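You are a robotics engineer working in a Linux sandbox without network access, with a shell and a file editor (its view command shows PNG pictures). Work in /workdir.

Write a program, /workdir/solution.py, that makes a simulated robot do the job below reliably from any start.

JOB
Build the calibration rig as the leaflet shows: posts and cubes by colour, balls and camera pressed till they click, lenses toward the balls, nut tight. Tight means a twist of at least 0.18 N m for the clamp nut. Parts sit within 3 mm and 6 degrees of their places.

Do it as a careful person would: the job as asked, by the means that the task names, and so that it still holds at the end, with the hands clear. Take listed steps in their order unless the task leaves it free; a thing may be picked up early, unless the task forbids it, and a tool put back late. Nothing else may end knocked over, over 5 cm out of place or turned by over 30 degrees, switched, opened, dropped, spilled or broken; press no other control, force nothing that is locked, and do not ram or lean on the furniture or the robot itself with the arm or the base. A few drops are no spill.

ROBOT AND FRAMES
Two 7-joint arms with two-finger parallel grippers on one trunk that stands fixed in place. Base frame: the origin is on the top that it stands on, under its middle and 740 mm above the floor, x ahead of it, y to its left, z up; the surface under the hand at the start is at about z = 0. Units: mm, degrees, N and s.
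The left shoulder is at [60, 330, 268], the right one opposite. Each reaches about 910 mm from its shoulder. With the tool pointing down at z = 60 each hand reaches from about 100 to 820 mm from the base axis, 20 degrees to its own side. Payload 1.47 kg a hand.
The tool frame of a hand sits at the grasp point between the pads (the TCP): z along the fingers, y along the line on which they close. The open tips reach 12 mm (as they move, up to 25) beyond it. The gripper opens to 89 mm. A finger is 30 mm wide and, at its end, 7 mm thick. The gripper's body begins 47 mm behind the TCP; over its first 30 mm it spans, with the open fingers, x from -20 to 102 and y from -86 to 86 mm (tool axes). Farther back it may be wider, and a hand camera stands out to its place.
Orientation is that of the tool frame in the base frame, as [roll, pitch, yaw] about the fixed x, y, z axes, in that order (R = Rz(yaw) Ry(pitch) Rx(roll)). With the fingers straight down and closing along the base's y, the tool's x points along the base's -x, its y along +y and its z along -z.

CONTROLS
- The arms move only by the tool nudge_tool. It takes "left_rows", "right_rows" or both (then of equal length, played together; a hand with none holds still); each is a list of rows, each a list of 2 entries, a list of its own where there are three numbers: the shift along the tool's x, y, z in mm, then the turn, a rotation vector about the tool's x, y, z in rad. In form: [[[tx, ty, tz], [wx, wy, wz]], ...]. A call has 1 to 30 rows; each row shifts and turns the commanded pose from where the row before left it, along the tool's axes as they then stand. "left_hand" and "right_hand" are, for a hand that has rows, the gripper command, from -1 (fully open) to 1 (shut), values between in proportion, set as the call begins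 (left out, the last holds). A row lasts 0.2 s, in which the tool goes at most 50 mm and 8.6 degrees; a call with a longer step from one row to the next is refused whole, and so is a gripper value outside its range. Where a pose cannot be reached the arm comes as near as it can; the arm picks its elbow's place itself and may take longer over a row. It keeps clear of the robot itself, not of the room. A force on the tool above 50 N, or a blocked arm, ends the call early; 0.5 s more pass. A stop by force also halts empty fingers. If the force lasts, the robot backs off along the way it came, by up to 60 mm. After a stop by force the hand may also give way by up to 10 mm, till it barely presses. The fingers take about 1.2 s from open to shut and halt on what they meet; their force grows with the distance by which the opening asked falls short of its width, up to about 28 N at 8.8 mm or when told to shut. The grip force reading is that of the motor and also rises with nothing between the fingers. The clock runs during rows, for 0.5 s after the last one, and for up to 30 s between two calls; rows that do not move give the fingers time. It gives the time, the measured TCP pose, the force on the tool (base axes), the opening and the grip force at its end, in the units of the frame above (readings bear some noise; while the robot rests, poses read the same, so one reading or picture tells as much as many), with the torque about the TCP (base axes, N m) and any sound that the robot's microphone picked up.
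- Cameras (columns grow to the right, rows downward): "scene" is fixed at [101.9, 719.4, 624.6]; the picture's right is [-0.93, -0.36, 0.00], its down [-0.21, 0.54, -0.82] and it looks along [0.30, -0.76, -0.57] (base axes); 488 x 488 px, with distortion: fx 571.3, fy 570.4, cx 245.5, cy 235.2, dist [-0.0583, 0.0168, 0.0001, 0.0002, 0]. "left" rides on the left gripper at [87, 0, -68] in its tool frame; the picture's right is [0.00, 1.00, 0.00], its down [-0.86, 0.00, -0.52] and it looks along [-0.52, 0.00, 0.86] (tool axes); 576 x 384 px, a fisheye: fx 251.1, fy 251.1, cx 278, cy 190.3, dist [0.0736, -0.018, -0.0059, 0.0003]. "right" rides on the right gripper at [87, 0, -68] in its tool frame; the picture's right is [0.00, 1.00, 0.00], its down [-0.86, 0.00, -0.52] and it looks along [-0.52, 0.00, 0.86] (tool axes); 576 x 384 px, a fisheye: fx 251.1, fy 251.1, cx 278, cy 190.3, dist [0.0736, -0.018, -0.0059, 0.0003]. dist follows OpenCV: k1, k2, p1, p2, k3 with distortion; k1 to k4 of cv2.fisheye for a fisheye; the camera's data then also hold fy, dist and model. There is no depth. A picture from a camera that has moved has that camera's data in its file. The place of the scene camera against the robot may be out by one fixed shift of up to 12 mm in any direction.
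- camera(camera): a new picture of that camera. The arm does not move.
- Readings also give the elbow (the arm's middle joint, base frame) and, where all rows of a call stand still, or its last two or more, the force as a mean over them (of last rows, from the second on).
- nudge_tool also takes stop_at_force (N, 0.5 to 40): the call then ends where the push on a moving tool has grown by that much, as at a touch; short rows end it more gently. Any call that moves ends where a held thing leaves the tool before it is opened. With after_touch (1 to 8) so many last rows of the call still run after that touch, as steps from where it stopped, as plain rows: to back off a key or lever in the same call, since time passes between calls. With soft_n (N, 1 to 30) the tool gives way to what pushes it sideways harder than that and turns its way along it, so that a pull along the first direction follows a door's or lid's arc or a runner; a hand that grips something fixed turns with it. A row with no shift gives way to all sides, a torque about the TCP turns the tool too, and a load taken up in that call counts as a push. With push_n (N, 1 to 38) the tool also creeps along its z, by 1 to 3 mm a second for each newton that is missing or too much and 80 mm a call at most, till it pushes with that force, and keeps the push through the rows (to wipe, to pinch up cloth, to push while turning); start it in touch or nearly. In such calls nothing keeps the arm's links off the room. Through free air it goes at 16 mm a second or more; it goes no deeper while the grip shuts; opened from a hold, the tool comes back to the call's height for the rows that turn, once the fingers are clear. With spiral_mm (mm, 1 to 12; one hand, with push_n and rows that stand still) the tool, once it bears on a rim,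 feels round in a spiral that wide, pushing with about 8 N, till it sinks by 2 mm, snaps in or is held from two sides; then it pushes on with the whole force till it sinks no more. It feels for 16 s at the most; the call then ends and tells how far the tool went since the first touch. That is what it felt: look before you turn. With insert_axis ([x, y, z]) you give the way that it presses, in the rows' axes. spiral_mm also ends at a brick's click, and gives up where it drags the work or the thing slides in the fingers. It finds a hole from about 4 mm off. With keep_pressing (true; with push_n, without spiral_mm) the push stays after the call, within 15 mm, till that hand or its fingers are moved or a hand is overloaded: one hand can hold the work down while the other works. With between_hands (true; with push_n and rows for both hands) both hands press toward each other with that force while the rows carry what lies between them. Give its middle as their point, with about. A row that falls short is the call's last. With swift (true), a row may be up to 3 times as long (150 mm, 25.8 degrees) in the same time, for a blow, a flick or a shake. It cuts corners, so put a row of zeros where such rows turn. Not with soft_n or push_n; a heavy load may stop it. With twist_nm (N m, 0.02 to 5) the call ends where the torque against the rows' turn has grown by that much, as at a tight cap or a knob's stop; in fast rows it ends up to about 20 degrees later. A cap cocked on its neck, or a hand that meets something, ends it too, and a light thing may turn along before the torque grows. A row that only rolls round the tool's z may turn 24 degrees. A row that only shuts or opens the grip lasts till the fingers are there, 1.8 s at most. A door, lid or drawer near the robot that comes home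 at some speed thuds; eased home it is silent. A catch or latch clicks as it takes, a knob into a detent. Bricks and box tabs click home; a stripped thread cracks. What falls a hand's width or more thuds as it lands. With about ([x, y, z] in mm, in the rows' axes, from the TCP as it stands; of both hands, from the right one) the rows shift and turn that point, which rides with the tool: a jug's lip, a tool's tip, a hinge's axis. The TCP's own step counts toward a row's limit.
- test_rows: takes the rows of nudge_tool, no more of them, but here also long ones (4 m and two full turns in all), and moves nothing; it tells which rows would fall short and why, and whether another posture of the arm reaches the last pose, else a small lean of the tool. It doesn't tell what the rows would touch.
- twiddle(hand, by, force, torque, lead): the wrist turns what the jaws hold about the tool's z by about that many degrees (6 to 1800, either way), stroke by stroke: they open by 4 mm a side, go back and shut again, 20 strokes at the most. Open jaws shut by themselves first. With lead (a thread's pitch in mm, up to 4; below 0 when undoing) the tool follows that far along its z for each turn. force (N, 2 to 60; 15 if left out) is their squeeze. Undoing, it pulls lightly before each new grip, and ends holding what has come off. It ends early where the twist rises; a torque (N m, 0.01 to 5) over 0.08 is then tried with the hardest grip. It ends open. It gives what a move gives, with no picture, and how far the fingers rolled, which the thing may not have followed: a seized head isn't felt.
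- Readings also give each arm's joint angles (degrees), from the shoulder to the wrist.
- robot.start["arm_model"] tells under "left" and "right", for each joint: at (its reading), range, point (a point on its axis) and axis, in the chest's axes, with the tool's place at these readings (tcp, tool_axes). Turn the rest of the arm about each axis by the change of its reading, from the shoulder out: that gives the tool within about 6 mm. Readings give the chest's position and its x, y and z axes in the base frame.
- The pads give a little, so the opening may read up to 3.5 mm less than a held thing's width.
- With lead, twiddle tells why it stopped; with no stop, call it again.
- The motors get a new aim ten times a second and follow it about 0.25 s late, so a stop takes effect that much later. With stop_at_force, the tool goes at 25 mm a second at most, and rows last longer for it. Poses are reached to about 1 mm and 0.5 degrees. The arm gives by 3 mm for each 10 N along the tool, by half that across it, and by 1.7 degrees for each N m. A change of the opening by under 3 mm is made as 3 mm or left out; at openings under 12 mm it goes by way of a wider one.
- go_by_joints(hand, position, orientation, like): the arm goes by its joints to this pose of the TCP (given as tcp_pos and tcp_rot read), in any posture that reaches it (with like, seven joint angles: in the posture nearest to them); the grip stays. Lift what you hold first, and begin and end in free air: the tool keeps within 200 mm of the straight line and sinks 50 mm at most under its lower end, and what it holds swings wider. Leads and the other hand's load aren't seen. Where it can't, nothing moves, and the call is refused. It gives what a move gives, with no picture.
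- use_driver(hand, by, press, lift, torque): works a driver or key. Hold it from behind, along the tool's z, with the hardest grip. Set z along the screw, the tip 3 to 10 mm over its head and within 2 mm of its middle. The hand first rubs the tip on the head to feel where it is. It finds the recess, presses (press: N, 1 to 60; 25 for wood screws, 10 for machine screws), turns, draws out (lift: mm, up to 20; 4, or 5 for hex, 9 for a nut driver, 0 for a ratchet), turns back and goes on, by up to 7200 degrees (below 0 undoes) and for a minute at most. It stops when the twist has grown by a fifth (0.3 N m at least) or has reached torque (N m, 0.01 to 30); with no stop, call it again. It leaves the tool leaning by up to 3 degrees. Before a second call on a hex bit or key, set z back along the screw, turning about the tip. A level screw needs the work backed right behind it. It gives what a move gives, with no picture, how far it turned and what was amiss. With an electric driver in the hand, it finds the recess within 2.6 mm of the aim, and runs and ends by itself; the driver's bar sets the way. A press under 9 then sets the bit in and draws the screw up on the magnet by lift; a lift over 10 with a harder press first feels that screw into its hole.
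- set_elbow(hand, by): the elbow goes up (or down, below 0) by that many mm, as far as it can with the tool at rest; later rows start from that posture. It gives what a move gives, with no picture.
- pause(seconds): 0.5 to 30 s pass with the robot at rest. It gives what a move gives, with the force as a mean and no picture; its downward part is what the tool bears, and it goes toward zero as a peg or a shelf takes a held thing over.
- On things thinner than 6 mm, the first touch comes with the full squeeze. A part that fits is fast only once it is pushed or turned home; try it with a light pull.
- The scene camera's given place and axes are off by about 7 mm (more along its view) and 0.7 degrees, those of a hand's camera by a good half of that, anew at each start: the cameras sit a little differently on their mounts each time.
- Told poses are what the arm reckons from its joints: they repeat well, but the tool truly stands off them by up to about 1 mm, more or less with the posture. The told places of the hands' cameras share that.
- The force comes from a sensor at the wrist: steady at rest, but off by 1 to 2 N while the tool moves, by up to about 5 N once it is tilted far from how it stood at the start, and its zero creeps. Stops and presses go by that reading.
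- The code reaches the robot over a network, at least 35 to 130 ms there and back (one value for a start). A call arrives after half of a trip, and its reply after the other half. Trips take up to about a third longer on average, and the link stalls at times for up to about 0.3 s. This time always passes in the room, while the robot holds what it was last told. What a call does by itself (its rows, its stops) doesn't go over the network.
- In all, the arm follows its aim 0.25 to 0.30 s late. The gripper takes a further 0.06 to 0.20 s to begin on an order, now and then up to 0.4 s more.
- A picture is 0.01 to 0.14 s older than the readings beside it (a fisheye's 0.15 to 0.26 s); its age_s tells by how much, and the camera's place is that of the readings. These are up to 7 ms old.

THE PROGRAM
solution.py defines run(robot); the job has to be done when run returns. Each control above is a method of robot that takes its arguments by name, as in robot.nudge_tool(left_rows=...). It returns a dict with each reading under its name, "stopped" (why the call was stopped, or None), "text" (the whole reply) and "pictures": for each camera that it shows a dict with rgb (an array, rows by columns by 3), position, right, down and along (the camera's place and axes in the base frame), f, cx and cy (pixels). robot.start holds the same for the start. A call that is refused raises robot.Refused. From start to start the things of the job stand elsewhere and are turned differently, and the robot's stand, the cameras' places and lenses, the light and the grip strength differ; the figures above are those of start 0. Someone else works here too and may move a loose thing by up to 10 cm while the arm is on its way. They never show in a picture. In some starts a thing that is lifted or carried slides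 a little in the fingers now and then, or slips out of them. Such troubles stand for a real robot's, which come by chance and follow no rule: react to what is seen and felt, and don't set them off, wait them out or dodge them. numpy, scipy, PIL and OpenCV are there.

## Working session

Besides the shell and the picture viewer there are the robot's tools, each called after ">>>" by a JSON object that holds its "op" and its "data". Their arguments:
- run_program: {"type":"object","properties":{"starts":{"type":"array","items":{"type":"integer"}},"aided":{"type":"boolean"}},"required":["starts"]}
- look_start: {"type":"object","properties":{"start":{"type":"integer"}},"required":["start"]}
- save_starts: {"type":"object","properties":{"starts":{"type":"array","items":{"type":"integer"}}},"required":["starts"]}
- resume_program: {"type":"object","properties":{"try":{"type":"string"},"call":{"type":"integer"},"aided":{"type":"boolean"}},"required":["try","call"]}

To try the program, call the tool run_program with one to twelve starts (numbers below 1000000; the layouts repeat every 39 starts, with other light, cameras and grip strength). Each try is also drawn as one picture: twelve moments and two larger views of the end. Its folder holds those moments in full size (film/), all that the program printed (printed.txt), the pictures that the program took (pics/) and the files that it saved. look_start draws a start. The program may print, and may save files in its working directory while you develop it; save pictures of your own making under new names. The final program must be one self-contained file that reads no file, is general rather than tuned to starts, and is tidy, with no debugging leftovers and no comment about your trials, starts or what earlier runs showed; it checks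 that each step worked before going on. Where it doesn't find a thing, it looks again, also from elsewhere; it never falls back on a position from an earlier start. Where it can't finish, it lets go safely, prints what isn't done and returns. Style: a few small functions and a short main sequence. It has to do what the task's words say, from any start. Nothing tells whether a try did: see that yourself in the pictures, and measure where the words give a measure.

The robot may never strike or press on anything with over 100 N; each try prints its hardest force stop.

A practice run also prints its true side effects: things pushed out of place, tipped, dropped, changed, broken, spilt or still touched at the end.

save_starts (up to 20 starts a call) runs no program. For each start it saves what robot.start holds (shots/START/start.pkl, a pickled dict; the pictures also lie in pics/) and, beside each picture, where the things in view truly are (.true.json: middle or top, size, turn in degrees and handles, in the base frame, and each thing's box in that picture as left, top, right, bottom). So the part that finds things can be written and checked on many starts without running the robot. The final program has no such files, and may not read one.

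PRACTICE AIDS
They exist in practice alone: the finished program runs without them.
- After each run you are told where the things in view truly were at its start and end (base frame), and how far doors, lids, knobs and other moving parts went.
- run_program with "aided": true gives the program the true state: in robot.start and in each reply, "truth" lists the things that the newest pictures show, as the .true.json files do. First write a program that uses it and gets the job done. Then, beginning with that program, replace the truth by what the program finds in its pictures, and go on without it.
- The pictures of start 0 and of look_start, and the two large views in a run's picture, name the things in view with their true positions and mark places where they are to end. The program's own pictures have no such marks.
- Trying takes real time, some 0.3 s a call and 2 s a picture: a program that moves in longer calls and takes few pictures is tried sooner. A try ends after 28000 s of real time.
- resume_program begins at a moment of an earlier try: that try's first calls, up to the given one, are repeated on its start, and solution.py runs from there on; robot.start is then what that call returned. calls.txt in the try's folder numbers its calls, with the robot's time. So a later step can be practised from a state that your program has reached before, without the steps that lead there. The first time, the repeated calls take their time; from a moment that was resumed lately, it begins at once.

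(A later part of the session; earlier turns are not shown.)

>>> {"op": "run_program", "data": {"starts": [157,160,166,168,172,173,175,179,180,185,188,191]}}

```text
start 157: the program ran to its end; ended at 2605 s after 1304 calls; force stops 0; side effects: none; picture: runs/045_start157/film.png
truly, at the start (base frame, mm): rig base middle [408.0, 76.0, 17.0], turned -84.0 degrees; red post middle [392.0, -242.0, 29.0], turned -90.0 degrees; yellow post middle [392.0, -138.0, 39.0], turned -90.0 degrees; blue post middle [448.0, -190.0, 49.0], turned -90.0 degrees; red post middle [392.0, -190.0, 29.0], turned -90.0 degrees; blue post middle [448.0, -242.0, 49.0], turned -90.0 degrees; yellow post middle [448.0, -138.0, 39.0], turned -90.0 degrees; green tag cube middle [303.0, 277.0, 17.0], turned 25.0 degrees; orange tag cube middle [188.0, 262.0, 17.0], turned 9.0 degrees; camera mast middle [460.0, 270.0, 66.0], turned -90.0 degrees; camera bracket middle [210.0, 152.0, 9.0], turned 70.0 degrees; marker ball middle [272.0, -138.0, 19.0], turned -90.0 degrees; marker ball middle [172.0, -162.0, 11.0], turned 59.0 degrees; marker ball middle [170.0, -230.0, 11.0], turned -95.0 degrees; marker ball middle [443.0, -98.0, 11.0], turned -86.0 degrees; marker ball middle [363.0, -175.0, 11.0], turned -46.0 degrees
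truly, at the end (base frame, mm): rig base middle [408.0, 76.0, 17.0], turned -84.0 degrees; red post middle [347.0, 96.0, 38.0], turned -53.0 degrees; yellow post middle [463.0, 107.0, 48.0], turned -140.0 degrees; blue post middle [470.0, 37.0, 58.0], turned -134.0 degrees; red post middle [459.0, -32.0, 38.0], turned -19.0 degrees; blue post middle [379.0, -40.0, 58.0], turned -51.0 degrees; yellow post middle [355.0, 26.0, 48.0], turned -16.0 degrees; green tag cube middle [343.0, 161.0, 29.0], turned -84.0 degrees; orange tag cube middle [455.0, 171.0, 29.0], turned 6.0 degrees; camera mast middle [397.0, 183.0, 75.0], turned -84.0 degrees; camera bracket middle [400.0, 160.0, 123.0], turned -85.0 degrees; marker ball middle [379.0, -40.0, 113.0], turned -159.0 degrees; marker ball middle [347.0, 96.0, 73.0], turned 95.0 degrees; marker ball middle [470.0, 37.0, 113.0], turned 81.0 degrees; marker ball middle [355.0, 26.0, 93.0], turned 111.0 degrees; marker ball middle [459.0, -32.0, 73.0], turned 114.0 degrees
ball: no grip reaches it
ball: no grip reaches it
ball: no grip reaches it
ball: no grip reaches it
ball: no grip reaches it
Done: the rig is built.

start 160: the program ran to its end; ended at 3226 s after 1800 calls; force stops 0; side effects: none; picture: runs/045_start160/film.png
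truly, at the start (base frame, mm): rig base middle [291.0, 72.0, 17.0], turned -180.0 degrees; red post middle [292.0, -242.0, 29.0], turned -90.0 degrees; yellow post middle [292.0, -138.0, 39.0], turned -90.0 degrees; blue post middle [348.0, -190.0, 49.0], turned -90.0 degrees; red post middle [292.0, -190.0, 29.0], turned -90.0 degrees; blue post middle [348.0, -242.0, 49.0], turned -90.0 degrees; yellow post middle [348.0, -138.0, 39.0], turned -90.0 degrees; green tag cube middle [133.0, 233.0, 17.0], turned -111.0 degrees; orange tag cube middle [195.0, 302.0, 17.0], turned -107.0 degrees; camera mast middle [360.0, 270.0, 66.0], turned -90.0 degrees; camera bracket middle [297.0, 380.0, 9.0], turned 160.0 degrees; marker ball middle [74.0, -57.0, 11.0], turned -90.0 degrees; marker ball middle [103.0, -225.0, 11.0], turned -67.0 degrees; marker ball middle [47.0, -143.0, 11.0], turned -95.0 degrees; marker ball middle [228.0, -138.0, 19.0], turned -90.0 degrees; marker ball middle [254.0, -185.0, 12.0], turned 89.0 degrees
truly, at the end (base frame, mm): rig base middle [291.0, 72.0, 17.0], turned -180.0 degrees; red post middle [316.0, 130.0, 38.0], turned -107.0 degrees; yellow post middle [246.0, 130.0, 48.0], turned -172.0 degrees; blue post middle [178.0, 111.0, 58.0], turned -84.0 degrees; red post middle [178.0, 31.0, 38.0], turned 43.0 degrees; blue post middle [247.0, 13.0, 58.0], turned -65.0 degrees; yellow post middle [317.0, 13.0, 48.0], turned -169.0 degrees; green tag cube middle [381.0, 128.0, 29.0], turned 1.0 degrees; orange tag cube middle [382.0, 16.0, 29.0], turned -179.0 degrees; camera mast middle [398.0, 72.0, 75.0], turned -90.0 degrees; camera bracket middle [376.0, 72.0, 123.0], turned 180.0 degrees; marker ball middle [178.0, 111.0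, 113.0], turned -61.0 degrees; marker ball middle [246.0, 130.0, 93.0], turned -148.0 degrees; marker ball middle [316.0, 130.0, 73.0], turned 19.0 degrees; marker ball middle [178.0, 31.0, 73.0], turned -18.0 degrees; marker ball middle [317.0, 13.0, 93.0], turned -150.0 degrees
ball: it isn't where it was seen
Done: the rig is built.

start 166: the program ran to its end; ended at 3991 s after 2164 calls; force stops 0; side effects: none; picture: runs/045_start166/film.png
truly, at the start (base frame, mm): rig base middle [387.0, 132.0, 17.0], turned -88.0 degrees; red post middle [392.0, -192.0, 29.0], turned -90.0 degrees; yellow post middle [392.0, -88.0, 39.0], turned -90.0 degrees; blue post middle [448.0, -140.0, 49.0], turned -90.0 degrees; red post middle [392.0, -140.0, 29.0], turned -90.0 degrees; blue post middle [448.0, -192.0, 49.0], turned -90.0 degrees; yellow post middle [448.0, -88.0, 39.0], turned -90.0 degrees; green tag cube middle [240.0, 96.0, 17.0], turned -167.0 degrees; orange tag cube middle [169.0, 244.0, 17.0], turned 119.0 degrees; camera mast middle [460.0, 320.0, 66.0], turned -90.0 degrees; camera bracket middle [383.0, 434.0, 9.0], turned 65.0 degrees; marker ball middle [143.0, -71.0, 11.0], turned -121.0 degrees; marker ball middle [230.0, -53.0, 11.0], turned -69.0 degrees; marker ball middle [162.0, -185.0, 11.0], turned -7.0 degrees; marker ball middle [254.0, -1.0, 11.0], turned -144.0 degrees; marker ball middle [328.0, -140.0, 19.0], turned -90.0 degrees
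truly, at the end (base frame, mm): rig base middle [387.0, 132.0, 17.0], turned -88.0 degrees; red post middle [431.0, 21.0, 38.0], turned -16.0 degrees; yellow post middle [444.0, 159.0, 48.0], turned -40.0 degrees; blue post middle [351.0, 17.0, 58.0], turned -131.0 degrees; red post middle [328.0, 155.0, 38.0], turned -66.0 degrees; blue post middle [446.0, 89.0, 58.0], turned -122.0 degrees; yellow post middle [331.0, 85.0, 48.0], turned 30.0 degrees; green tag cube middle [327.0, 219.0, 29.0], turned 2.0 degrees; orange tag cube middle [439.0, 223.0, 29.0], turned -178.0 degrees; camera mast middle [383.0, 238.0, 75.0], turned -88.0 degrees; camera bracket middle [384.0, 216.0, 123.0], turned -88.0 degrees; marker ball middle [431.0, 21.0, 73.0], turned -162.0 degrees; marker ball middle [328.0, 155.0, 73.0], turned 123.0 degrees; marker ball middle [444.0, 159.0, 93.0], turned -162.0 degrees; marker ball middle [331.0, 85.0, 93.0], turned -148.0 degrees; marker ball middle [351.0, 17.0, 113.0], turned 0.0 degrees
orange cube: it has moved
orange cube: it isn't where it was seen
ball: no grip reaches it
ball: it isn't where it was seen
ball: it isn't where it was seen
ball: it didn't click
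ball: it isn't where it was seen
ball: no grip reaches it
ball: no grip reaches it
ball: no grip reaches it
ball: it has moved
ball: something is in the fingers' way
ball: it didn't click
Done: the rig is built.

start 168: the program ran to its end; ended at 2057 s after 1079 calls; force stops 0; side effects: none; picture: runs/045_start168/film.png
truly, at the start (base frame, mm): rig base middle [325.0, 20.0, 17.0], turned -90.0 degrees; red post middle [342.0, -292.0, 29.0], turned -90.0 degrees; yellow post middle [342.0, -188.0, 39.0], turned -90.0 degrees; blue post middle [398.0, -240.0, 49.0], turned -90.0 degrees; red post middle [342.0, -240.0, 29.0], turned -90.0 degrees; blue post middle [398.0, -292.0, 49.0], turned -90.0 degrees; yellow post middle [398.0, -188.0, 39.0], turned -90.0 degrees; green tag cube middle [164.0, 127.0, 17.0], turned 37.0 degrees; orange tag cube middle [254.0, 259.0, 17.0], turned 0.0 degrees; camera mast middle [410.0, 220.0, 66.0], turned -90.0 degrees; camera bracket middle [354.0, 317.0, 9.0], turned 19.0 degrees; marker ball middle [189.0, -110.0, 11.0], turned -173.0 degrees; marker ball middle [89.0, -101.0, 11.0], turned 39.0 degrees; marker ball middle [107.0, -245.0, 11.0], turned 139.0 degrees; marker ball middle [165.0, -24.0, 11.0], turned -137.0 degrees; marker ball middle [278.0, -240.0, 19.0], turned -90.0 degrees
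truly, at the end (base frame, mm): rig base middle [324.0, 21.0, 17.0], turned -89.0 degrees; red post middle [266.0, 45.0, 38.0], turned -28.0 degrees; yellow post middle [266.0, -25.0, 48.0], turned 50.0 degrees; blue post middle [285.0, -93.0, 58.0], turned 60.0 degrees; red post middle [365.0, -92.0, 38.0], turned -94.0 degrees; blue post middle [382.0, -23.0, 58.0], turned -167.0 degrees; yellow post middle [382.0, 46.0, 48.0], turned -79.0 degrees; green tag cube middle [267.0, 110.0, 29.0], turned 1.0 degrees; orange tag cube middle [378.0, 112.0, 29.0], turned 0.0 degrees; camera mast middle [322.0, 127.0, 75.0], turned -179.0 degrees; camera bracket middle [323.0, 105.0, 123.0], turned -89.0 degrees; marker ball middle [382.0, 46.0, 93.0], turned -164.0 degrees; marker ball middle [266.0, -25.0, 93.0], turned -29.0 degrees; marker ball middle [285.0, -93.0, 113.0], turned -164.0 degrees; marker ball middle [365.0, -92.0, 73.0], turned -165.0 degrees; marker ball middle [382.0, -23.0, 113.0], turned 133.0 degrees
ball: it slipped out of the fingers
Done: the rig is built.

start 172: the program ran to its end; ended at 2338 s after 1290 calls; force stops 0; side effects: none; picture: runs/045_start172/film.png
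truly, at the start (base frame, mm): rig base middle [396.0, 16.0, 17.0], turned -172.0 degrees; red post middle [392.0, -242.0, 29.0], turned -90.0 degrees; yellow post middle [392.0, -138.0, 39.0], turned -90.0 degrees; blue post middle [448.0, -190.0, 49.0], turned -90.0 degrees; red post middle [392.0, -190.0, 29.0], turned -90.0 degrees; blue post middle [448.0, -242.0, 49.0], turned -90.0 degrees; yellow post middle [448.0, -138.0, 39.0], turned -90.0 degrees; green tag cube middle [268.0, 249.0, 17.0], turned 96.0 degrees; orange tag cube middle [373.0, 342.0, 17.0], turned -41.0 degrees; camera mast middle [460.0, 270.0, 66.0], turned -90.0 degrees; camera bracket middle [485.0, 372.0, 9.0], turned -159.0 degrees; marker ball middle [181.0, -156.0, 11.0], turned -62.0 degrees; marker ball middle [272.0, -190.0, 19.0], turned -90.0 degrees; marker ball middle [120.0, -191.0, 11.0], turned -91.0 degrees; marker ball middle [328.0, -138.0, 19.0], turned -90.0 degrees; marker ball middle [328.0, -190.0, 19.0], turned -90.0 degrees
truly, at the end (base frame, mm): rig base middle [396.0, 16.0, 17.0], turned -172.0 degrees; red post middle [413.0, 76.0, 38.0], turned -79.0 degrees; yellow post middle [344.0, 67.0, 48.0], turned -175.0 degrees; blue post middle [279.0, 40.0, 58.0], turned 5.0 degrees; red post middle [289.0, -39.0, 38.0], turned -24.0 degrees; blue post middle [358.0, -47.0, 58.0], turned -26.0 degrees; yellow post middle [428.0, -38.0, 48.0], turned -57.0 degrees; green tag cube middle [477.0, 83.0, 29.0], turned -172.0 degrees; orange tag cube middle [492.0, -28.0, 29.0], turned -83.0 degrees; camera mast middle [501.0, 30.0, 75.0], turned -172.0 degrees; camera bracket middle [479.0, 27.0, 123.0], turned -173.0 degrees; marker ball middle [289.0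, -39.0, 73.0], turned -46.0 degrees; marker ball middle [344.0, 67.0, 93.0], turned -85.0 degrees; marker ball middle [413.0, 76.0, 73.0], turned -8.0 degrees; marker ball middle [358.0, -47.0, 113.0], turned -121.0 degrees; marker ball middle [428.0, -38.0, 93.0], turned -147.0 degrees
orange cube: it isn't where it was seen
yellow post: it slipped out of the fingers
red post: it slipped out of the fingers
ball: it slipped out of the fingers
Done: the rig is built.

start 173: the program ran to its end; ended at 2430 s after 1218 calls; force stops 0; side effects: none; picture: runs/045_start173/film.png
truly, at the start (base frame, mm): rig base middle [398.0, -66.0, 17.0], turned -68.0 degrees; red post middle [590.0, -318.0, 29.0], turned -45.0 degrees; yellow post middle [516.0, -245.0, 39.0], turned -45.0 degrees; blue post middle [593.0, -242.0, 49.0], turned -45.0 degrees; red post middle [553.0, -281.0, 29.0], turned -45.0 degrees; blue post middle [629.0, -279.0, 49.0], turned -45.0 degrees; yellow post middle [556.0, -205.0, 39.0], turned -45.0 degrees; green tag cube middle [168.0, -151.0, 17.0], turned 26.0 degrees; orange tag cube middle [41.0, -121.0, 17.0], turned -65.0 degrees; camera mast middle [276.0, 92.0, 66.0], turned -45.0 degrees; camera bracket middle [123.0, 35.0, 9.0], turned -124.0 degrees; marker ball middle [270.0, -341.0, 11.0], turned -153.0 degrees; marker ball middle [468.0, -366.0, 19.0], turned -45.0 degrees; marker ball middle [393.0, -492.0, 11.0], turned 78.0 degrees; marker ball middle [471.0, -290.0, 19.0], turned -45.0 degrees; marker ball middle [508.0, -327.0, 19.0], turned -45.0 degrees
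truly, at the end (base frame, mm): rig base middle [398.0, -66.0, 17.0], turned -68.0 degrees; red post middle [335.0, -65.0, 38.0], turned -34.0 degrees; yellow post middle [442.0, -22.0, 48.0], turned 20.0 degrees; blue post middle [468.0, -86.0, 58.0], turned 85.0 degrees; red post middle [477.0, -156.0, 38.0], turned -148.0 degrees; blue post middle [403.0, -186.0, 58.0], turned -141.0 degrees; yellow post middle [361.0, -130.0, 48.0], turned -36.0 degrees; green tag cube middle [312.0, -5.0, 29.0], turned -158.0 degrees; orange tag cube middle [415.0, 37.0, 29.0], turned 112.0 degrees; camera mast middle [358.0, 32.0, 75.0], turned -68.0 degrees; camera bracket middle [366.0, 11.0, 123.0], turned -68.0 degrees; marker ball middle [361.0, -130.0, 93.0], turned -20.0 degrees; marker ball middle [477.0, -156.0, 73.0], turned -132.0 degrees; marker ball middle [335.0, -65.0, 73.0], turned -157.0 degrees; marker ball middle [468.0, -86.0, 113.0], turned -21.0 degrees; marker ball middle [403.0, -186.0, 113.0], turned -134.0 degrees
orange cube: it isn't where it was seen
orange cube: the arm has no free way
ball: no grip reaches it
ball: no grip reaches it
ball: no grip reaches it
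ball: no grip reaches it
ball: it isn't where it was seen
Done: the rig is built.

start 175: the program ran to its end; ended at 2043 s after 1191 calls; force stops 0; side effects: none; picture: runs/045_start175/film.png
truly, at the start (base frame, mm): rig base middle [247.0, 95.0, 17.0], turned 27.0 degrees; red post middle [342.0, -192.0, 29.0], turned -90.0 degrees; yellow post middle [342.0, -88.0, 39.0], turned -90.0 degrees; blue post middle [398.0, -140.0, 49.0], turned -90.0 degrees; red post middle [342.0, -140.0, 29.0], turned -90.0 degrees; blue post middle [398.0, -192.0, 49.0], turned -90.0 degrees; yellow post middle [398.0, -88.0, 39.0], turned -90.0 degrees; green tag cube middle [259.0, 319.0, 17.0], turned -74.0 degrees; orange tag cube middle [186.0, 279.0, 17.0], turned 71.0 degrees; camera mast middle [410.0, 320.0, 66.0], turned -90.0 degrees; camera bracket middle [385.0, 423.0, 9.0], turned 4.0 degrees; marker ball middle [139.0, -82.0, 11.0], turned 169.0 degrees; marker ball middle [87.0, -119.0, 11.0], turned -9.0 degrees; marker ball middle [149.0, -201.0, 11.0], turned 96.0 degrees; marker ball middle [278.0, -88.0, 19.0], turned -90.0 degrees; marker ball middle [278.0, -140.0, 19.0], turned -90.0 degrees
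truly, at the end (base frame, mm): rig base middle [247.0, 95.0, 17.0], turned 27.0 degrees; red post middle [330.0, 182.0, 38.0], turned -116.0 degrees; yellow post middle [314.0, 63.0, 48.0], turned -33.0 degrees; blue post middle [366.0, 110.0, 58.0], turned 179.0 degrees; red post middle [251.0, 32.0, 38.0], turned -63.0 degrees; blue post middle [261.0, 167.0, 58.0], turned -135.0 degrees; yellow post middle [199.0, 136.0, 48.0], turned -70.0 degrees; green tag cube middle [192.0, 4.0, 29.0], turned -63.0 degrees; orange tag cube middle [142.0, 105.0, 29.0], turned 117.0 degrees; camera mast middle [152.0, 47.0, 75.0], turned -153.0 degrees; camera bracket middle [172.0, 57.0, 123.0], turned 26.0 degrees; marker ball middle [330.0, 182.0, 73.0], turned -78.0 degrees; marker ball middle [314.0, 63.0, 93.0], turned -153.0 degrees; marker ball middle [251.0, 32.0, 73.0], turned -137.0 degrees; marker ball middle [261.0, 167.0, 113.0], turned -148.0 degrees; marker ball middle [366.0, 110.0, 113.0], turned 170.0 degrees
green cube: it has moved
green cube: it isn't where it was seen
Done: the rig is built.

start 179: the program ran to its end; ended at 1697 s after 919 calls; force stops 0; side effects: none; picture: runs/045_start179/film.png
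truly, at the start (base frame, mm): rig base middle [187.0, -29.0, 17.0], turned -91.0 degrees; red post middle [392.0, -342.0, 29.0], turned -90.0 degrees; yellow post middle [392.0, -238.0, 39.0], turned -90.0 degrees; blue post middle [448.0, -290.0, 49.0], turned -90.0 degrees; red post middle [392.0, -290.0, 29.0], turned -90.0 degrees; blue post middle [448.0, -342.0, 49.0], turned -90.0 degrees; yellow post middle [448.0, -238.0, 39.0], turned -90.0 degrees; green tag cube middle [348.0, 169.0, 17.0], turned 157.0 degrees; orange tag cube middle [216.0, 232.0, 17.0], turned 111.0 degrees; camera mast middle [460.0, 170.0, 66.0], turned -90.0 degrees; camera bracket middle [388.0, -44.0, 9.0], turned 135.0 degrees; marker ball middle [333.0, -131.0, 11.0], turned -145.0 degrees; marker ball middle [58.0, -164.0, 11.0], turned -106.0 degrees; marker ball middle [174.0, -432.0, 11.0], turned -97.0 degrees; marker ball middle [328.0, -238.0, 19.0], turned -90.0 degrees; marker ball middle [328.0, -290.0, 19.0], turned -90.0 degrees
truly, at the end (base frame, mm): rig base middle [187.0, -29.0, 17.0], turned -91.0 degrees; yellow post middle [245.0, -5.0, 48.0], turned 33.0 degrees; blue post middle [146.0, -142.0, 58.0], turned 24.0 degrees; red post middle [130.0, -4.0, 38.0], turned -164.0 degrees; blue post middle [245.0, -75.0, 58.0], turned 12.0 degrees; yellow post middle [129.0, -74.0, 48.0], turned 42.0 degrees; green tag cube middle [132.0, 62.0, 29.0], turned 90.0 degrees; orange tag cube middle [244.0, 60.0, 29.0], turned 179.0 degrees; camera mast middle [188.0, 77.0, 75.0], turned 179.0 degrees; camera bracket middle [188.0, 55.0, 123.0], turned -91.0 degrees; marker ball middle [130.0, -4.0, 73.0], turned -106.0 degrees; marker ball middle [226.0,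 -143.0, 73.0], turned -134.0 degrees; marker ball middle [245.0, -5.0, 93.0], turned -60.0 degrees; marker ball middle [245.0, -75.0, 113.0], turned -69.0 degrees; marker ball middle [129.0, -74.0, 93.0], turned -50.0 degrees; marker ball middle [146.0, -142.0, 113.0], turned -102.0 degrees
Done: the rig is built.

start 180: the program ran to its end; ended at 1519 s after 855 calls; force stops 0; side effects: none; picture: runs/045_start180/film.png
truly, at the start (base frame, mm): rig base middle [277.0, -141.0, 17.0], turned 0.0 degrees; red post middle [392.0, -442.0, 29.0], turned -90.0 degrees; yellow post middle [392.0, -338.0, 39.0], turned -90.0 degrees; blue post middle [448.0, -390.0, 49.0], turned -90.0 degrees; red post middle [392.0, -390.0, 29.0], turned -90.0 degrees; blue post middle [448.0, -442.0, 49.0], turned -90.0 degrees; yellow post middle [448.0, -338.0, 39.0], turned -90.0 degrees; green tag cube middle [160.0, 25.0, 17.0], turned -53.0 degrees; orange tag cube middle [236.0, 130.0, 17.0], turned -66.0 degrees; camera mast middle [460.0, 70.0, 66.0], turned -90.0 degrees; camera bracket middle [445.0, 223.0, 9.0], turned 71.0 degrees; marker ball middle [334.0, -268.0, 11.0], turned -23.0 degrees; marker ball middle [152.0, -274.0, 11.0], turned 84.0 degrees; marker ball middle [116.0, -466.0, 11.0], turned -64.0 degrees; marker ball middle [328.0, -338.0, 19.0], turned -90.0 degrees; marker ball middle [328.0, -390.0, 19.0], turned -90.0 degrees
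truly, at the end (base frame, mm): rig base middle [277.0, -141.0, 17.0], turned 0.0 degrees; red post middle [390.0, -100.0, 38.0], turned 17.0 degrees; yellow post middle [251.0, -84.0, 48.0], turned -144.0 degrees; blue post middle [391.0, -180.0, 58.0], turned -169.0 degrees; red post middle [253.0, -199.0, 38.0], turned 19.0 degrees; blue post middle [322.0, -83.0, 58.0], turned -60.0 degrees; yellow post middle [322.0, -199.0, 48.0], turned -58.0 degrees; green tag cube middle [188.0, -198.0, 29.0], turned -89.0 degrees; orange tag cube middle [187.0, -86.0, 29.0], turned 0.0 degrees; camera mast middle [170.0, -142.0, 75.0], turned 0.0 degrees; camera bracket middle [193.0, -142.0, 123.0], turned 0.0 degrees; marker ball middle [251.0, -84.0, 93.0], turned -14.0 degrees; marker ball middle [253.0, -199.0, 73.0], turned -149.0 degrees; marker ball middle [390.0, -100.0, 73.0], turned -19.0 degrees; marker ball middle [322.0, -199.0, 93.0], turned -175.0 degrees; marker ball middle [391.0, -180.0, 113.0], turned -157.0 degrees
Done: the rig is built.

start 185: the program ran to its end; ended at 2249 s after 1260 calls; force stops 0; side effects: none; picture: runs/045_start185/film.png
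truly, at the start (base frame, mm): rig base middle [346.0, 103.0, 17.0], turned 23.0 degrees; red post middle [392.0, -192.0, 29.0], turned -90.0 degrees; yellow post middle [392.0, -88.0, 39.0], turned -90.0 degrees; blue post middle [448.0, -140.0, 49.0], turned -90.0 degrees; red post middle [392.0, -140.0, 29.0], turned -90.0 degrees; blue post middle [448.0, -192.0, 49.0], turned -90.0 degrees; yellow post middle [448.0, -88.0, 39.0], turned -90.0 degrees; green tag cube middle [167.0, 307.0, 17.0], turned -170.0 degrees; orange tag cube middle [284.0, 303.0, 17.0], turned 164.0 degrees; camera mast middle [460.0, 320.0, 66.0], turned -90.0 degrees; camera bracket middle [512.0, 434.0, 9.0], turned 136.0 degrees; marker ball middle [239.0, -85.0, 12.0], turned -136.0 degrees; marker ball middle [92.0, 7.0, 11.0], turned 74.0 degrees; marker ball middle [328.0, -88.0, 19.0], turned -90.0 degrees; marker ball middle [328.0, -140.0, 19.0], turned -90.0 degrees; marker ball middle [418.0, -256.0, 11.0], turned -101.0 degrees
truly, at the end (base frame, mm): rig base middle [346.0, 103.0, 17.0], turned 23.0 degrees; red post middle [434.0, 184.0, 38.0], turned -6.0 degrees; yellow post middle [300.0, 146.0, 48.0], turned -8.0 degrees; blue post middle [465.0, 111.0, 58.0], turned 3.0 degrees; red post middle [346.0, 40.0, 38.0], turned -2.0 degrees; blue post middle [364.0, 174.0, 58.0], turned 8.0 degrees; yellow post middle [410.0, 67.0, 48.0], turned -7.0 degrees; green tag cube middle [286.0, 16.0, 29.0], turned -156.0 degrees; orange tag cube middle [241.0, 119.0, 29.0], turned -157.0 degrees; camera mast middle [248.0, 61.0, 75.0], turned -157.0 degrees; camera bracket middle [269.0, 70.0, 123.0], turned 23.0 degrees; marker ball middle [434.0, 184.0, 73.0],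 turned -41.0 degrees; marker ball middle [346.0, 40.0, 73.0], turned -20.0 degrees; marker ball middle [300.0, 146.0, 93.0], turned -141.0 degrees; marker ball middle [465.0, 111.0, 113.0], turned -79.0 degrees; marker ball middle [410.0, 67.0, 93.0], turned -110.0 degrees
ball: it isn't where it was seen
nut: it has moved
nut: it isn't where it was seen
Done: the rig is built.

start 188: the program ran to its end; ended at 2058 s after 1173 calls; force stops 0; side effects: none; picture: runs/045_start188/film.png
truly, at the start (base frame, mm): rig base middle [314.0, 9.0, 17.0], turned -30.0 degrees; red post middle [392.0, -292.0, 29.0], turned -90.0 degrees; yellow post middle [392.0, -188.0, 39.0], turned -90.0 degrees; blue post middle [448.0, -240.0, 49.0], turned -90.0 degrees; red post middle [392.0, -240.0, 29.0], turned -90.0 degrees; blue post middle [448.0, -292.0, 49.0], turned -90.0 degrees; yellow post middle [448.0, -188.0, 39.0], turned -90.0 degrees; green tag cube middle [181.0, 196.0, 17.0], turned 11.0 degrees; orange tag cube middle [186.0, 309.0, 17.0], turned -161.0 degrees; camera mast middle [460.0, 220.0, 66.0], turned -90.0 degrees; camera bracket middle [354.0, 390.0, 9.0], turned 101.0 degrees; marker ball middle [162.0, -162.0, 11.0], turned -8.0 degrees; marker ball middle [244.0, -269.0, 12.0], turned -104.0 degrees; marker ball middle [370.0, -418.0, 11.0], turned 72.0 degrees; marker ball middle [359.0, -186.0, 11.0], turned -147.0 degrees; marker ball middle [328.0, -240.0, 19.0], turned -90.0 degrees
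truly, at the end (base frame, mm): rig base middle [314.0, 9.0, 17.0], turned -30.0 degrees; red post middle [432.0, -13.0, 38.0], turned -150.0 degrees; yellow post middle [322.0, 72.0, 48.0], turned -65.0 degrees; blue post middle [391.0, -82.0, 58.0], turned 35.0 degrees; red post middle [264.0, -28.0, 38.0], turned -61.0 degrees; blue post middle [382.0, 36.0, 58.0], turned -38.0 degrees; yellow post middle [324.0, -64.0, 48.0], turned 53.0 degrees; green tag cube middle [208.0, 7.0, 29.0], turned -120.0 degrees; orange tag cube middle [265.0, 103.0, 29.0], turned 150.0 degrees; camera mast middle [222.0, 63.0, 75.0], turned -120.0 degrees; camera bracket middle [241.0, 51.0, 123.0], turned -31.0 degrees; marker ball middle [391.0, -82.0, 113.0], turned -130.0 degrees; marker ball middle [322.0, 72.0, 93.0], turned -104.0 degrees; marker ball middle [432.0, -13.0, 73.0], turned -133.0 degrees; marker ball middle [382.0, 36.0, 113.0], turned 120.0 degrees; marker ball middle [264.0, -28.0, 73.0], turned -62.0 degrees
Done: the rig is built.

start 191: the program ran to its end; ended at 1501 s after 879 calls; force stops 0; side effects: none; picture: runs/045_start191/film.png
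truly, at the start (base frame, mm): rig base middle [237.0, -62.0, 17.0], turned -1.0 degrees; red post middle [342.0, -392.0, 29.0], turned -90.0 degrees; yellow post middle [342.0, -288.0, 39.0], turned -90.0 degrees; blue post middle [398.0, -340.0, 49.0], turned -90.0 degrees; red post middle [342.0, -340.0, 29.0], turned -90.0 degrees; blue post middle [398.0, -392.0, 49.0], turned -90.0 degrees; yellow post middle [398.0, -288.0, 39.0], turned -90.0 degrees; green tag cube middle [276.0, 145.0, 17.0], turned -114.0 degrees; camera mast middle [410.0, 120.0, 66.0], turned -90.0 degrees; camera bracket middle [487.0, 244.0, 9.0], turned 10.0 degrees; marker ball middle [144.0, -192.0, 11.0], turned -80.0 degrees; marker ball middle [222.0, -340.0, 19.0], turned -90.0 degrees; marker ball middle [216.0, -456.0, 11.0], turned 79.0 degrees; marker ball middle [278.0, -288.0, 19.0], turned -90.0 degrees; marker ball middle [278.0, -340.0, 19.0], turned -90.0 degrees; marker ball middle [278.0, -392.0, 19.0], turned -90.0 degrees
truly, at the end (base frame, mm): rig base middle [237.0, -62.0, 17.0], turned -1.0 degrees; red post middle [350.0, -23.0, 38.0], turned -38.0 degrees; yellow post middle [212.0, -3.0, 48.0], turned -135.0 degrees; blue post middle [349.0, -103.0, 58.0], turned -151.0 degrees; red post middle [211.0, -120.0, 38.0], turned -143.0 degrees; blue post middle [282.0, -4.0, 58.0], turned -135.0 degrees; yellow post middle [281.0, -121.0, 48.0], turned -171.0 degrees; green tag cube middle [147.0, -118.0, 29.0], turned 0.0 degrees; orange tag cube middle [148.0, -5.0, 29.0], turned -91.0 degrees; camera mast middle [130.0, -61.0, 75.0], turned -1.0 degrees; camera bracket middle [153.0, -61.0, 123.0], turned -1.0 degrees; marker ball middle [281.0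, -121.0, 93.0], turned -150.0 degrees; marker ball middle [349.0, -103.0, 113.0], turned -96.0 degrees; marker ball middle [350.0, -23.0, 73.0], turned -96.0 degrees; marker ball middle [212.0, -3.0, 93.0], turned -105.0 degrees; marker ball middle [211.0, -120.0, 73.0], turned 5.0 degrees
Done: the rig is built.
```

```bash
cd /workdir && cmp solution.py runs/045_start157/solution.py && echo same; ls runs | tail -15; cat endsheet.py; cat zoom.py; cat sheet2.py; python endsheet.py 045
```

```text
same
043_start178
043_start217
044_start102
045_start157
045_start160
045_start166
045_start168
045_start172
045_start173
045_start175
045_start179
045_start180
045_start185
045_start188
045_start191
import sys,glob,os,json,re,numpy as np
from PIL import Image,ImageDraw
run=sys.argv[1]
ds=sorted(glob.glob(f'runs/{run}_start*'),key=lambda d:int(d.split('start')[1]))
S=Image.new('RGB',(3*576,4*384));F=Image.new('RGB',(3*640,4*400))
for i,d in enumerate(ds):
    ps=sorted(glob.glob(d+'/pics/*.png'),key=lambda p:int(os.path.basename(p).split('_')[0]))
    im=Image.open(ps[-1]).convert('RGB');im=Image.fromarray((255*(np.asarray(im)/255)**0.7).astype('uint8'));ImageDraw.Draw(im).text((5,5),d[5:],fill='yellow');S.paste(im,(i%3*576,i//3*384))
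    im=Image.open(sorted(glob.glob(d+'/film/*'))[-1]).convert('RGB');ImageDraw.Draw(im).text((5,5),d[5:],fill='yellow');F.paste(im,(i%3*640,i//3*400))
S.save(f'/tmp/last_{run}.png');F.save(f'/tmp/end_{run}.png')
import sys,glob,os,json,numpy as np
from PIL import Image,ImageDraw
run=sys.argv[1]; B=eval(sys.argv[2])
ds=sorted(glob.glob(f'runs/{run}_start*'),key=lambda d:int(d.split('start')[1]))
S=Image.new('RGB',(4*450,3*450))
for i,d in enumerate(ds):
    im=Image.open(sorted(glob.glob(d+'/film/*'))[-1]).convert('RGB')
    u,v=B[i]
    u-=i%3*640; v-=i//3*400
    im=im.crop((u-62,v-62,u+62,v+62)).resize((450,450),Image.LANCZOS);im=Image.fromarray((255*(np.asarray(im)/255)**0.65).astype('uint8'));ImageDraw.Draw(im).text((5,5),d[5:],fill='yellow');S.paste(im,(i%4*450,i//4*450))
S.save(f'/tmp/zoom_{run}.png')
import sys,glob,os,numpy as np
from PIL import Image,ImageDraw
d='runs/'+sys.argv[1];lo,hi,n=map(int,sys.argv[2:5]);cols=int(sys.argv[5]) if len(sys.argv)>5 else 4
num=lambda p:int(os.path.basename(p).split('_')[0])
ps=[p for p in sorted(glob.glob(d+'/pics/*.png'),key=num) if lo<=num(p)<=hi]
print(len(ps))
ps=[ps[i] for i in np.unique(np.linspace(0,len(ps)-1,n).round().astype(int))]
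w=1536//cols;h=w*2//3
S=Image.new('RGB',(cols*w,-(-len(ps)//cols)*h))
for i,p in enumerate(ps):
    im=Image.open(p).convert('RGB').resize((w,h),Image.LANCZOS);im=Image.fromarray((255*(np.asarray(im)/255)**0.75).astype('uint8'));ImageDraw.Draw(im).text((3,3),os.path.basename(p),fill='yellow');S.paste(im,(i%cols*w,i//cols*h))
S.save('/tmp/s_%s.png'%sys.argv[1])
```

View /tmp/last_045.png

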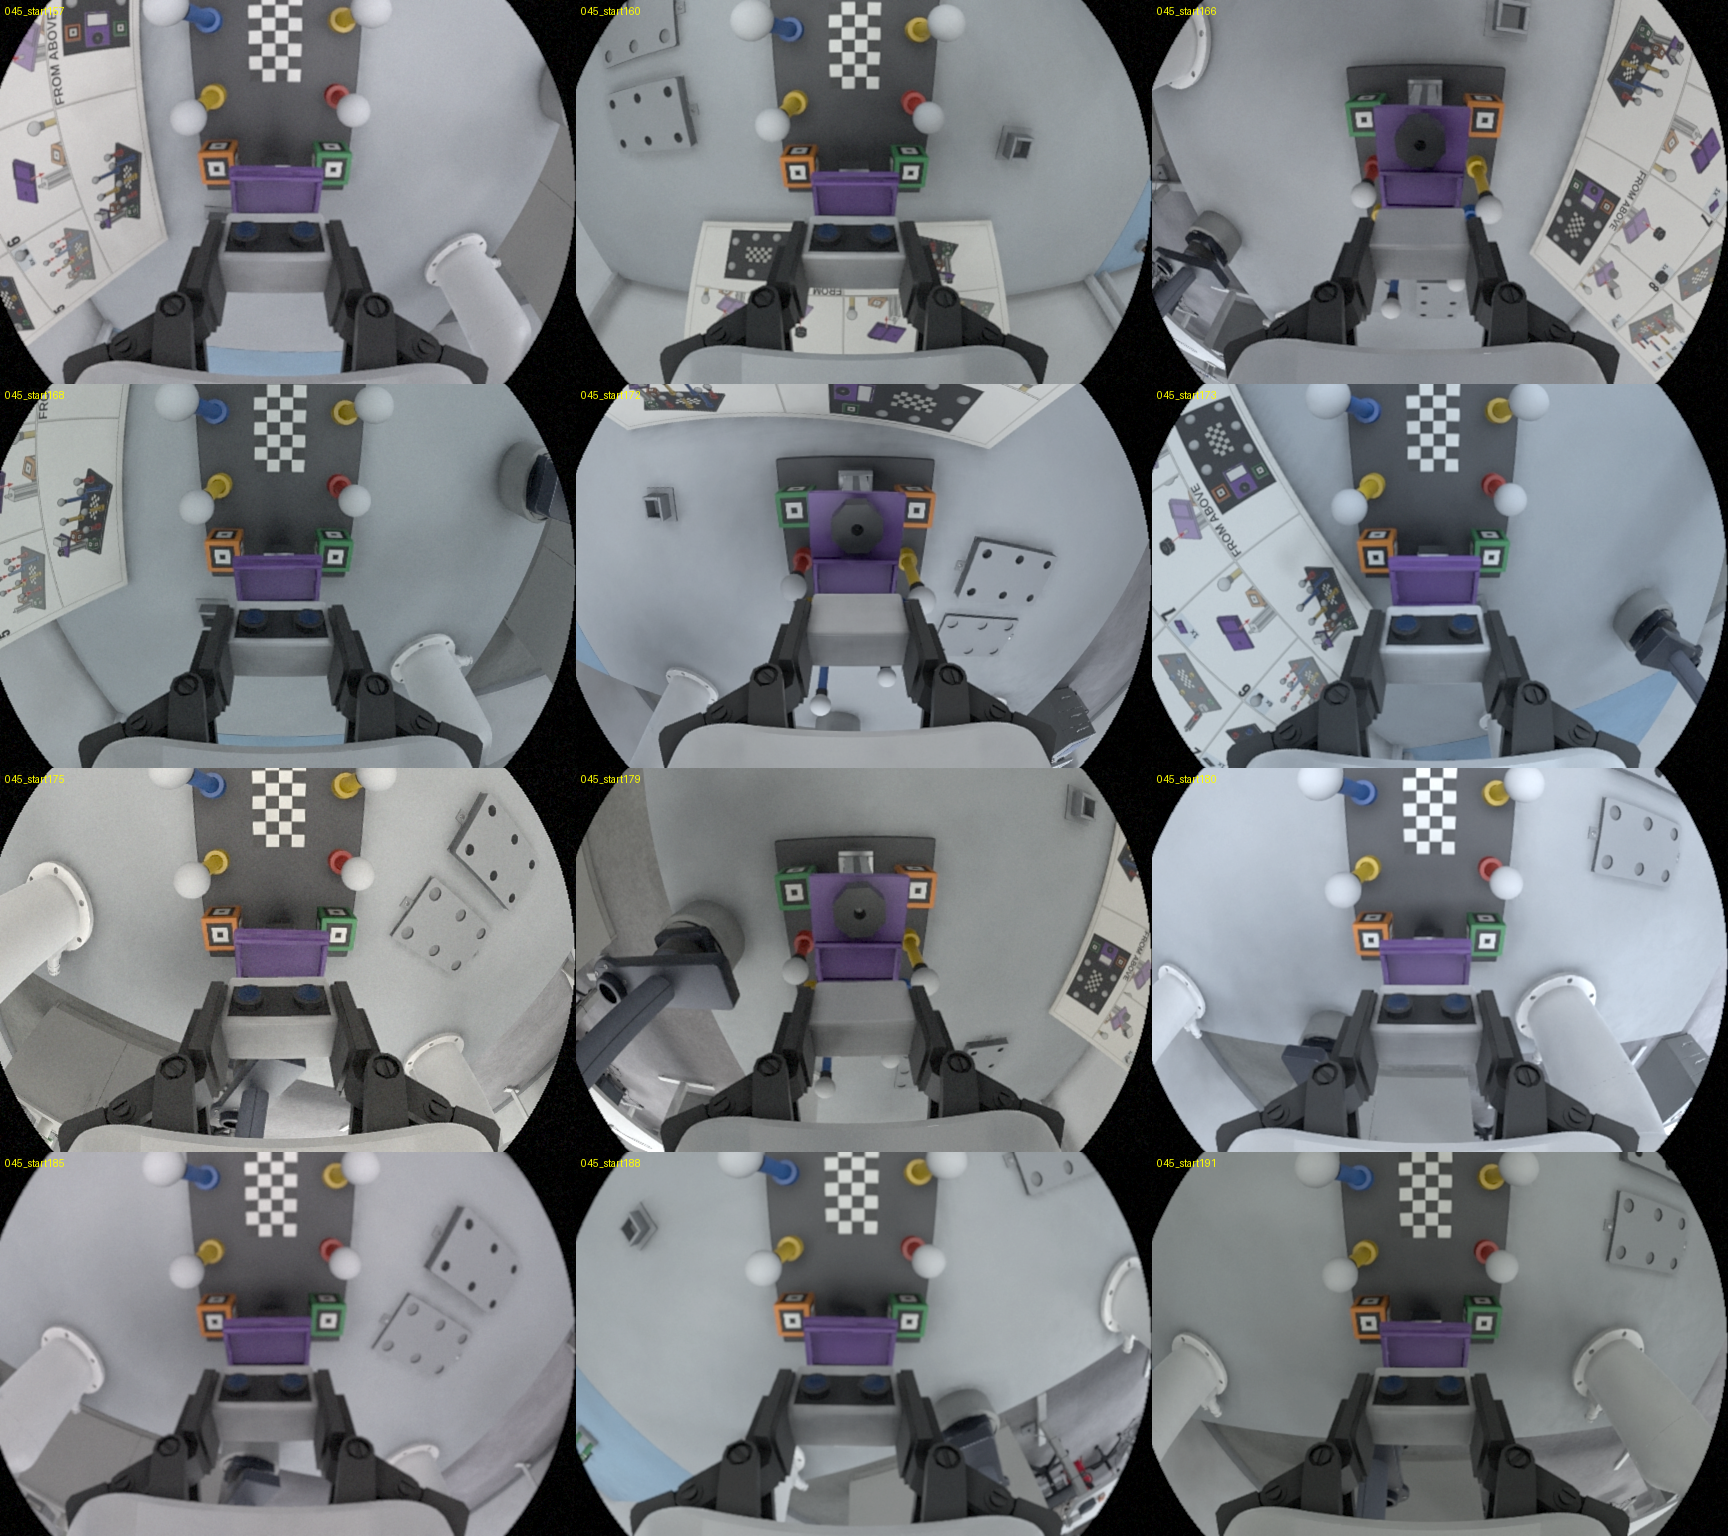

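View /tmp/end_045.png

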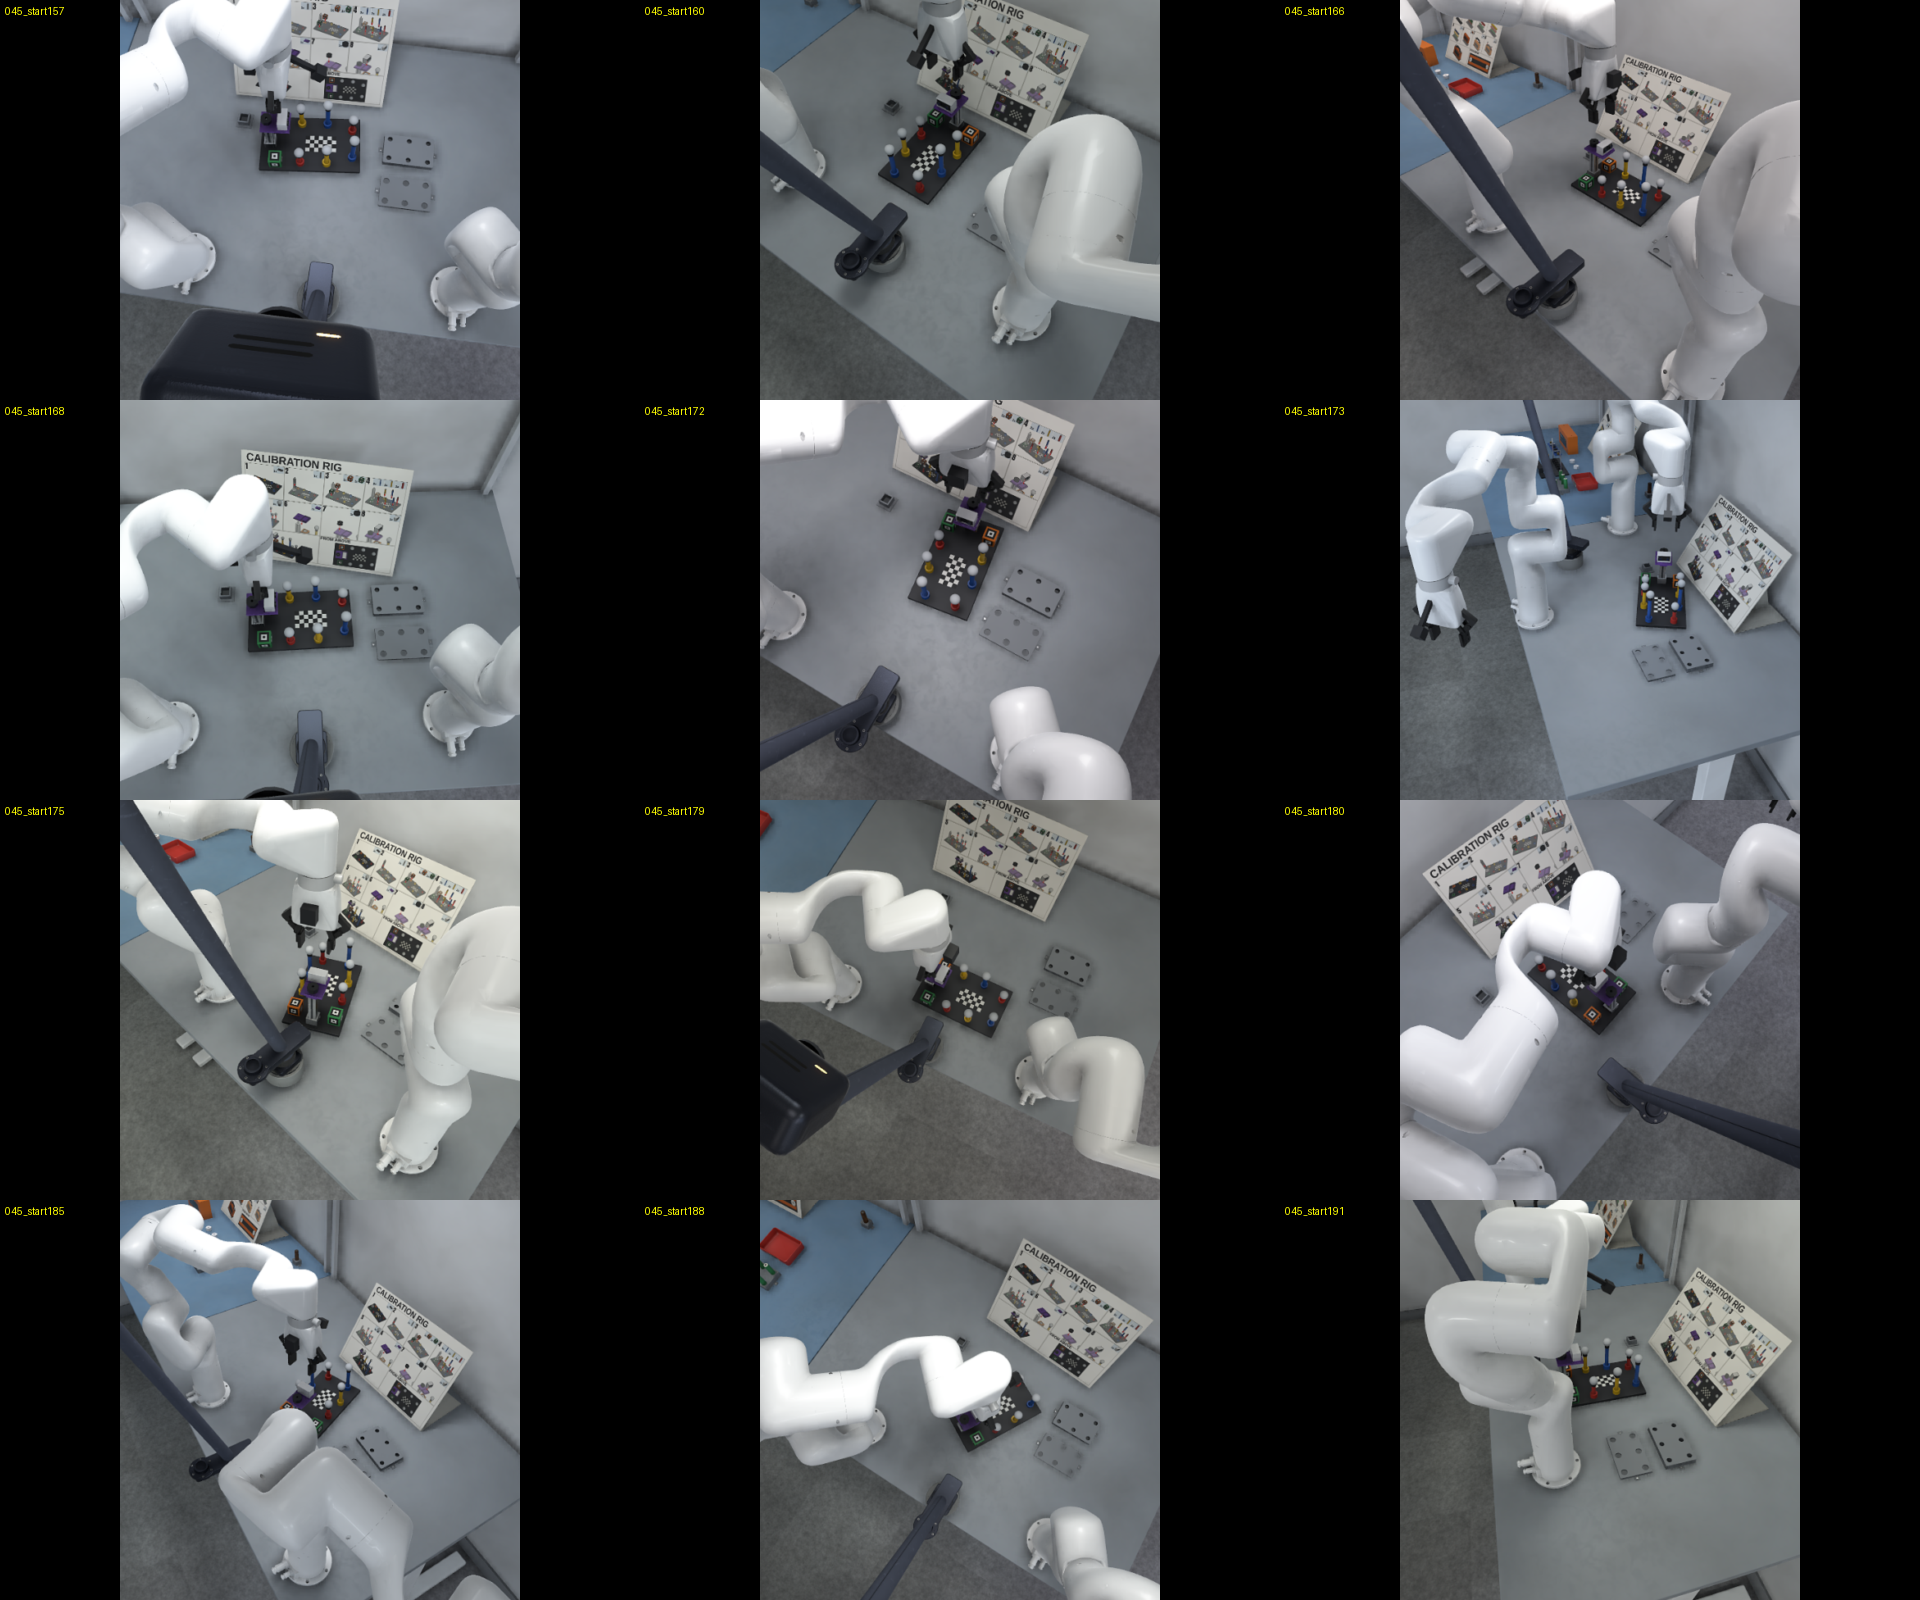

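```bash
cd /workdir && python zoom.py 045 "[(308,135),(932,145),(1622,180),(300,612),(955,560),(1660,585),(325,985),(965,985),(1585,985),(325,1395),(1000,1410),(1605,1370)]"; cat runs/045_start166/printed.txt; ls runs/045_start166
```

```text
orange cube: it has moved
orange cube: it isn't where it was seen
ball: no grip reaches it
ball: it isn't where it was seen
ball: it isn't where it was seen
ball: it didn't click
ball: it isn't where it was seen
ball: no grip reaches it
ball: no grip reaches it
ball: no grip reaches it
ball: it has moved
ball: something is in the fingers' way
ball: it didn't click
Done: the rig is built.
calls.txt
film
film.png
pics
printed.txt
solution.py
```

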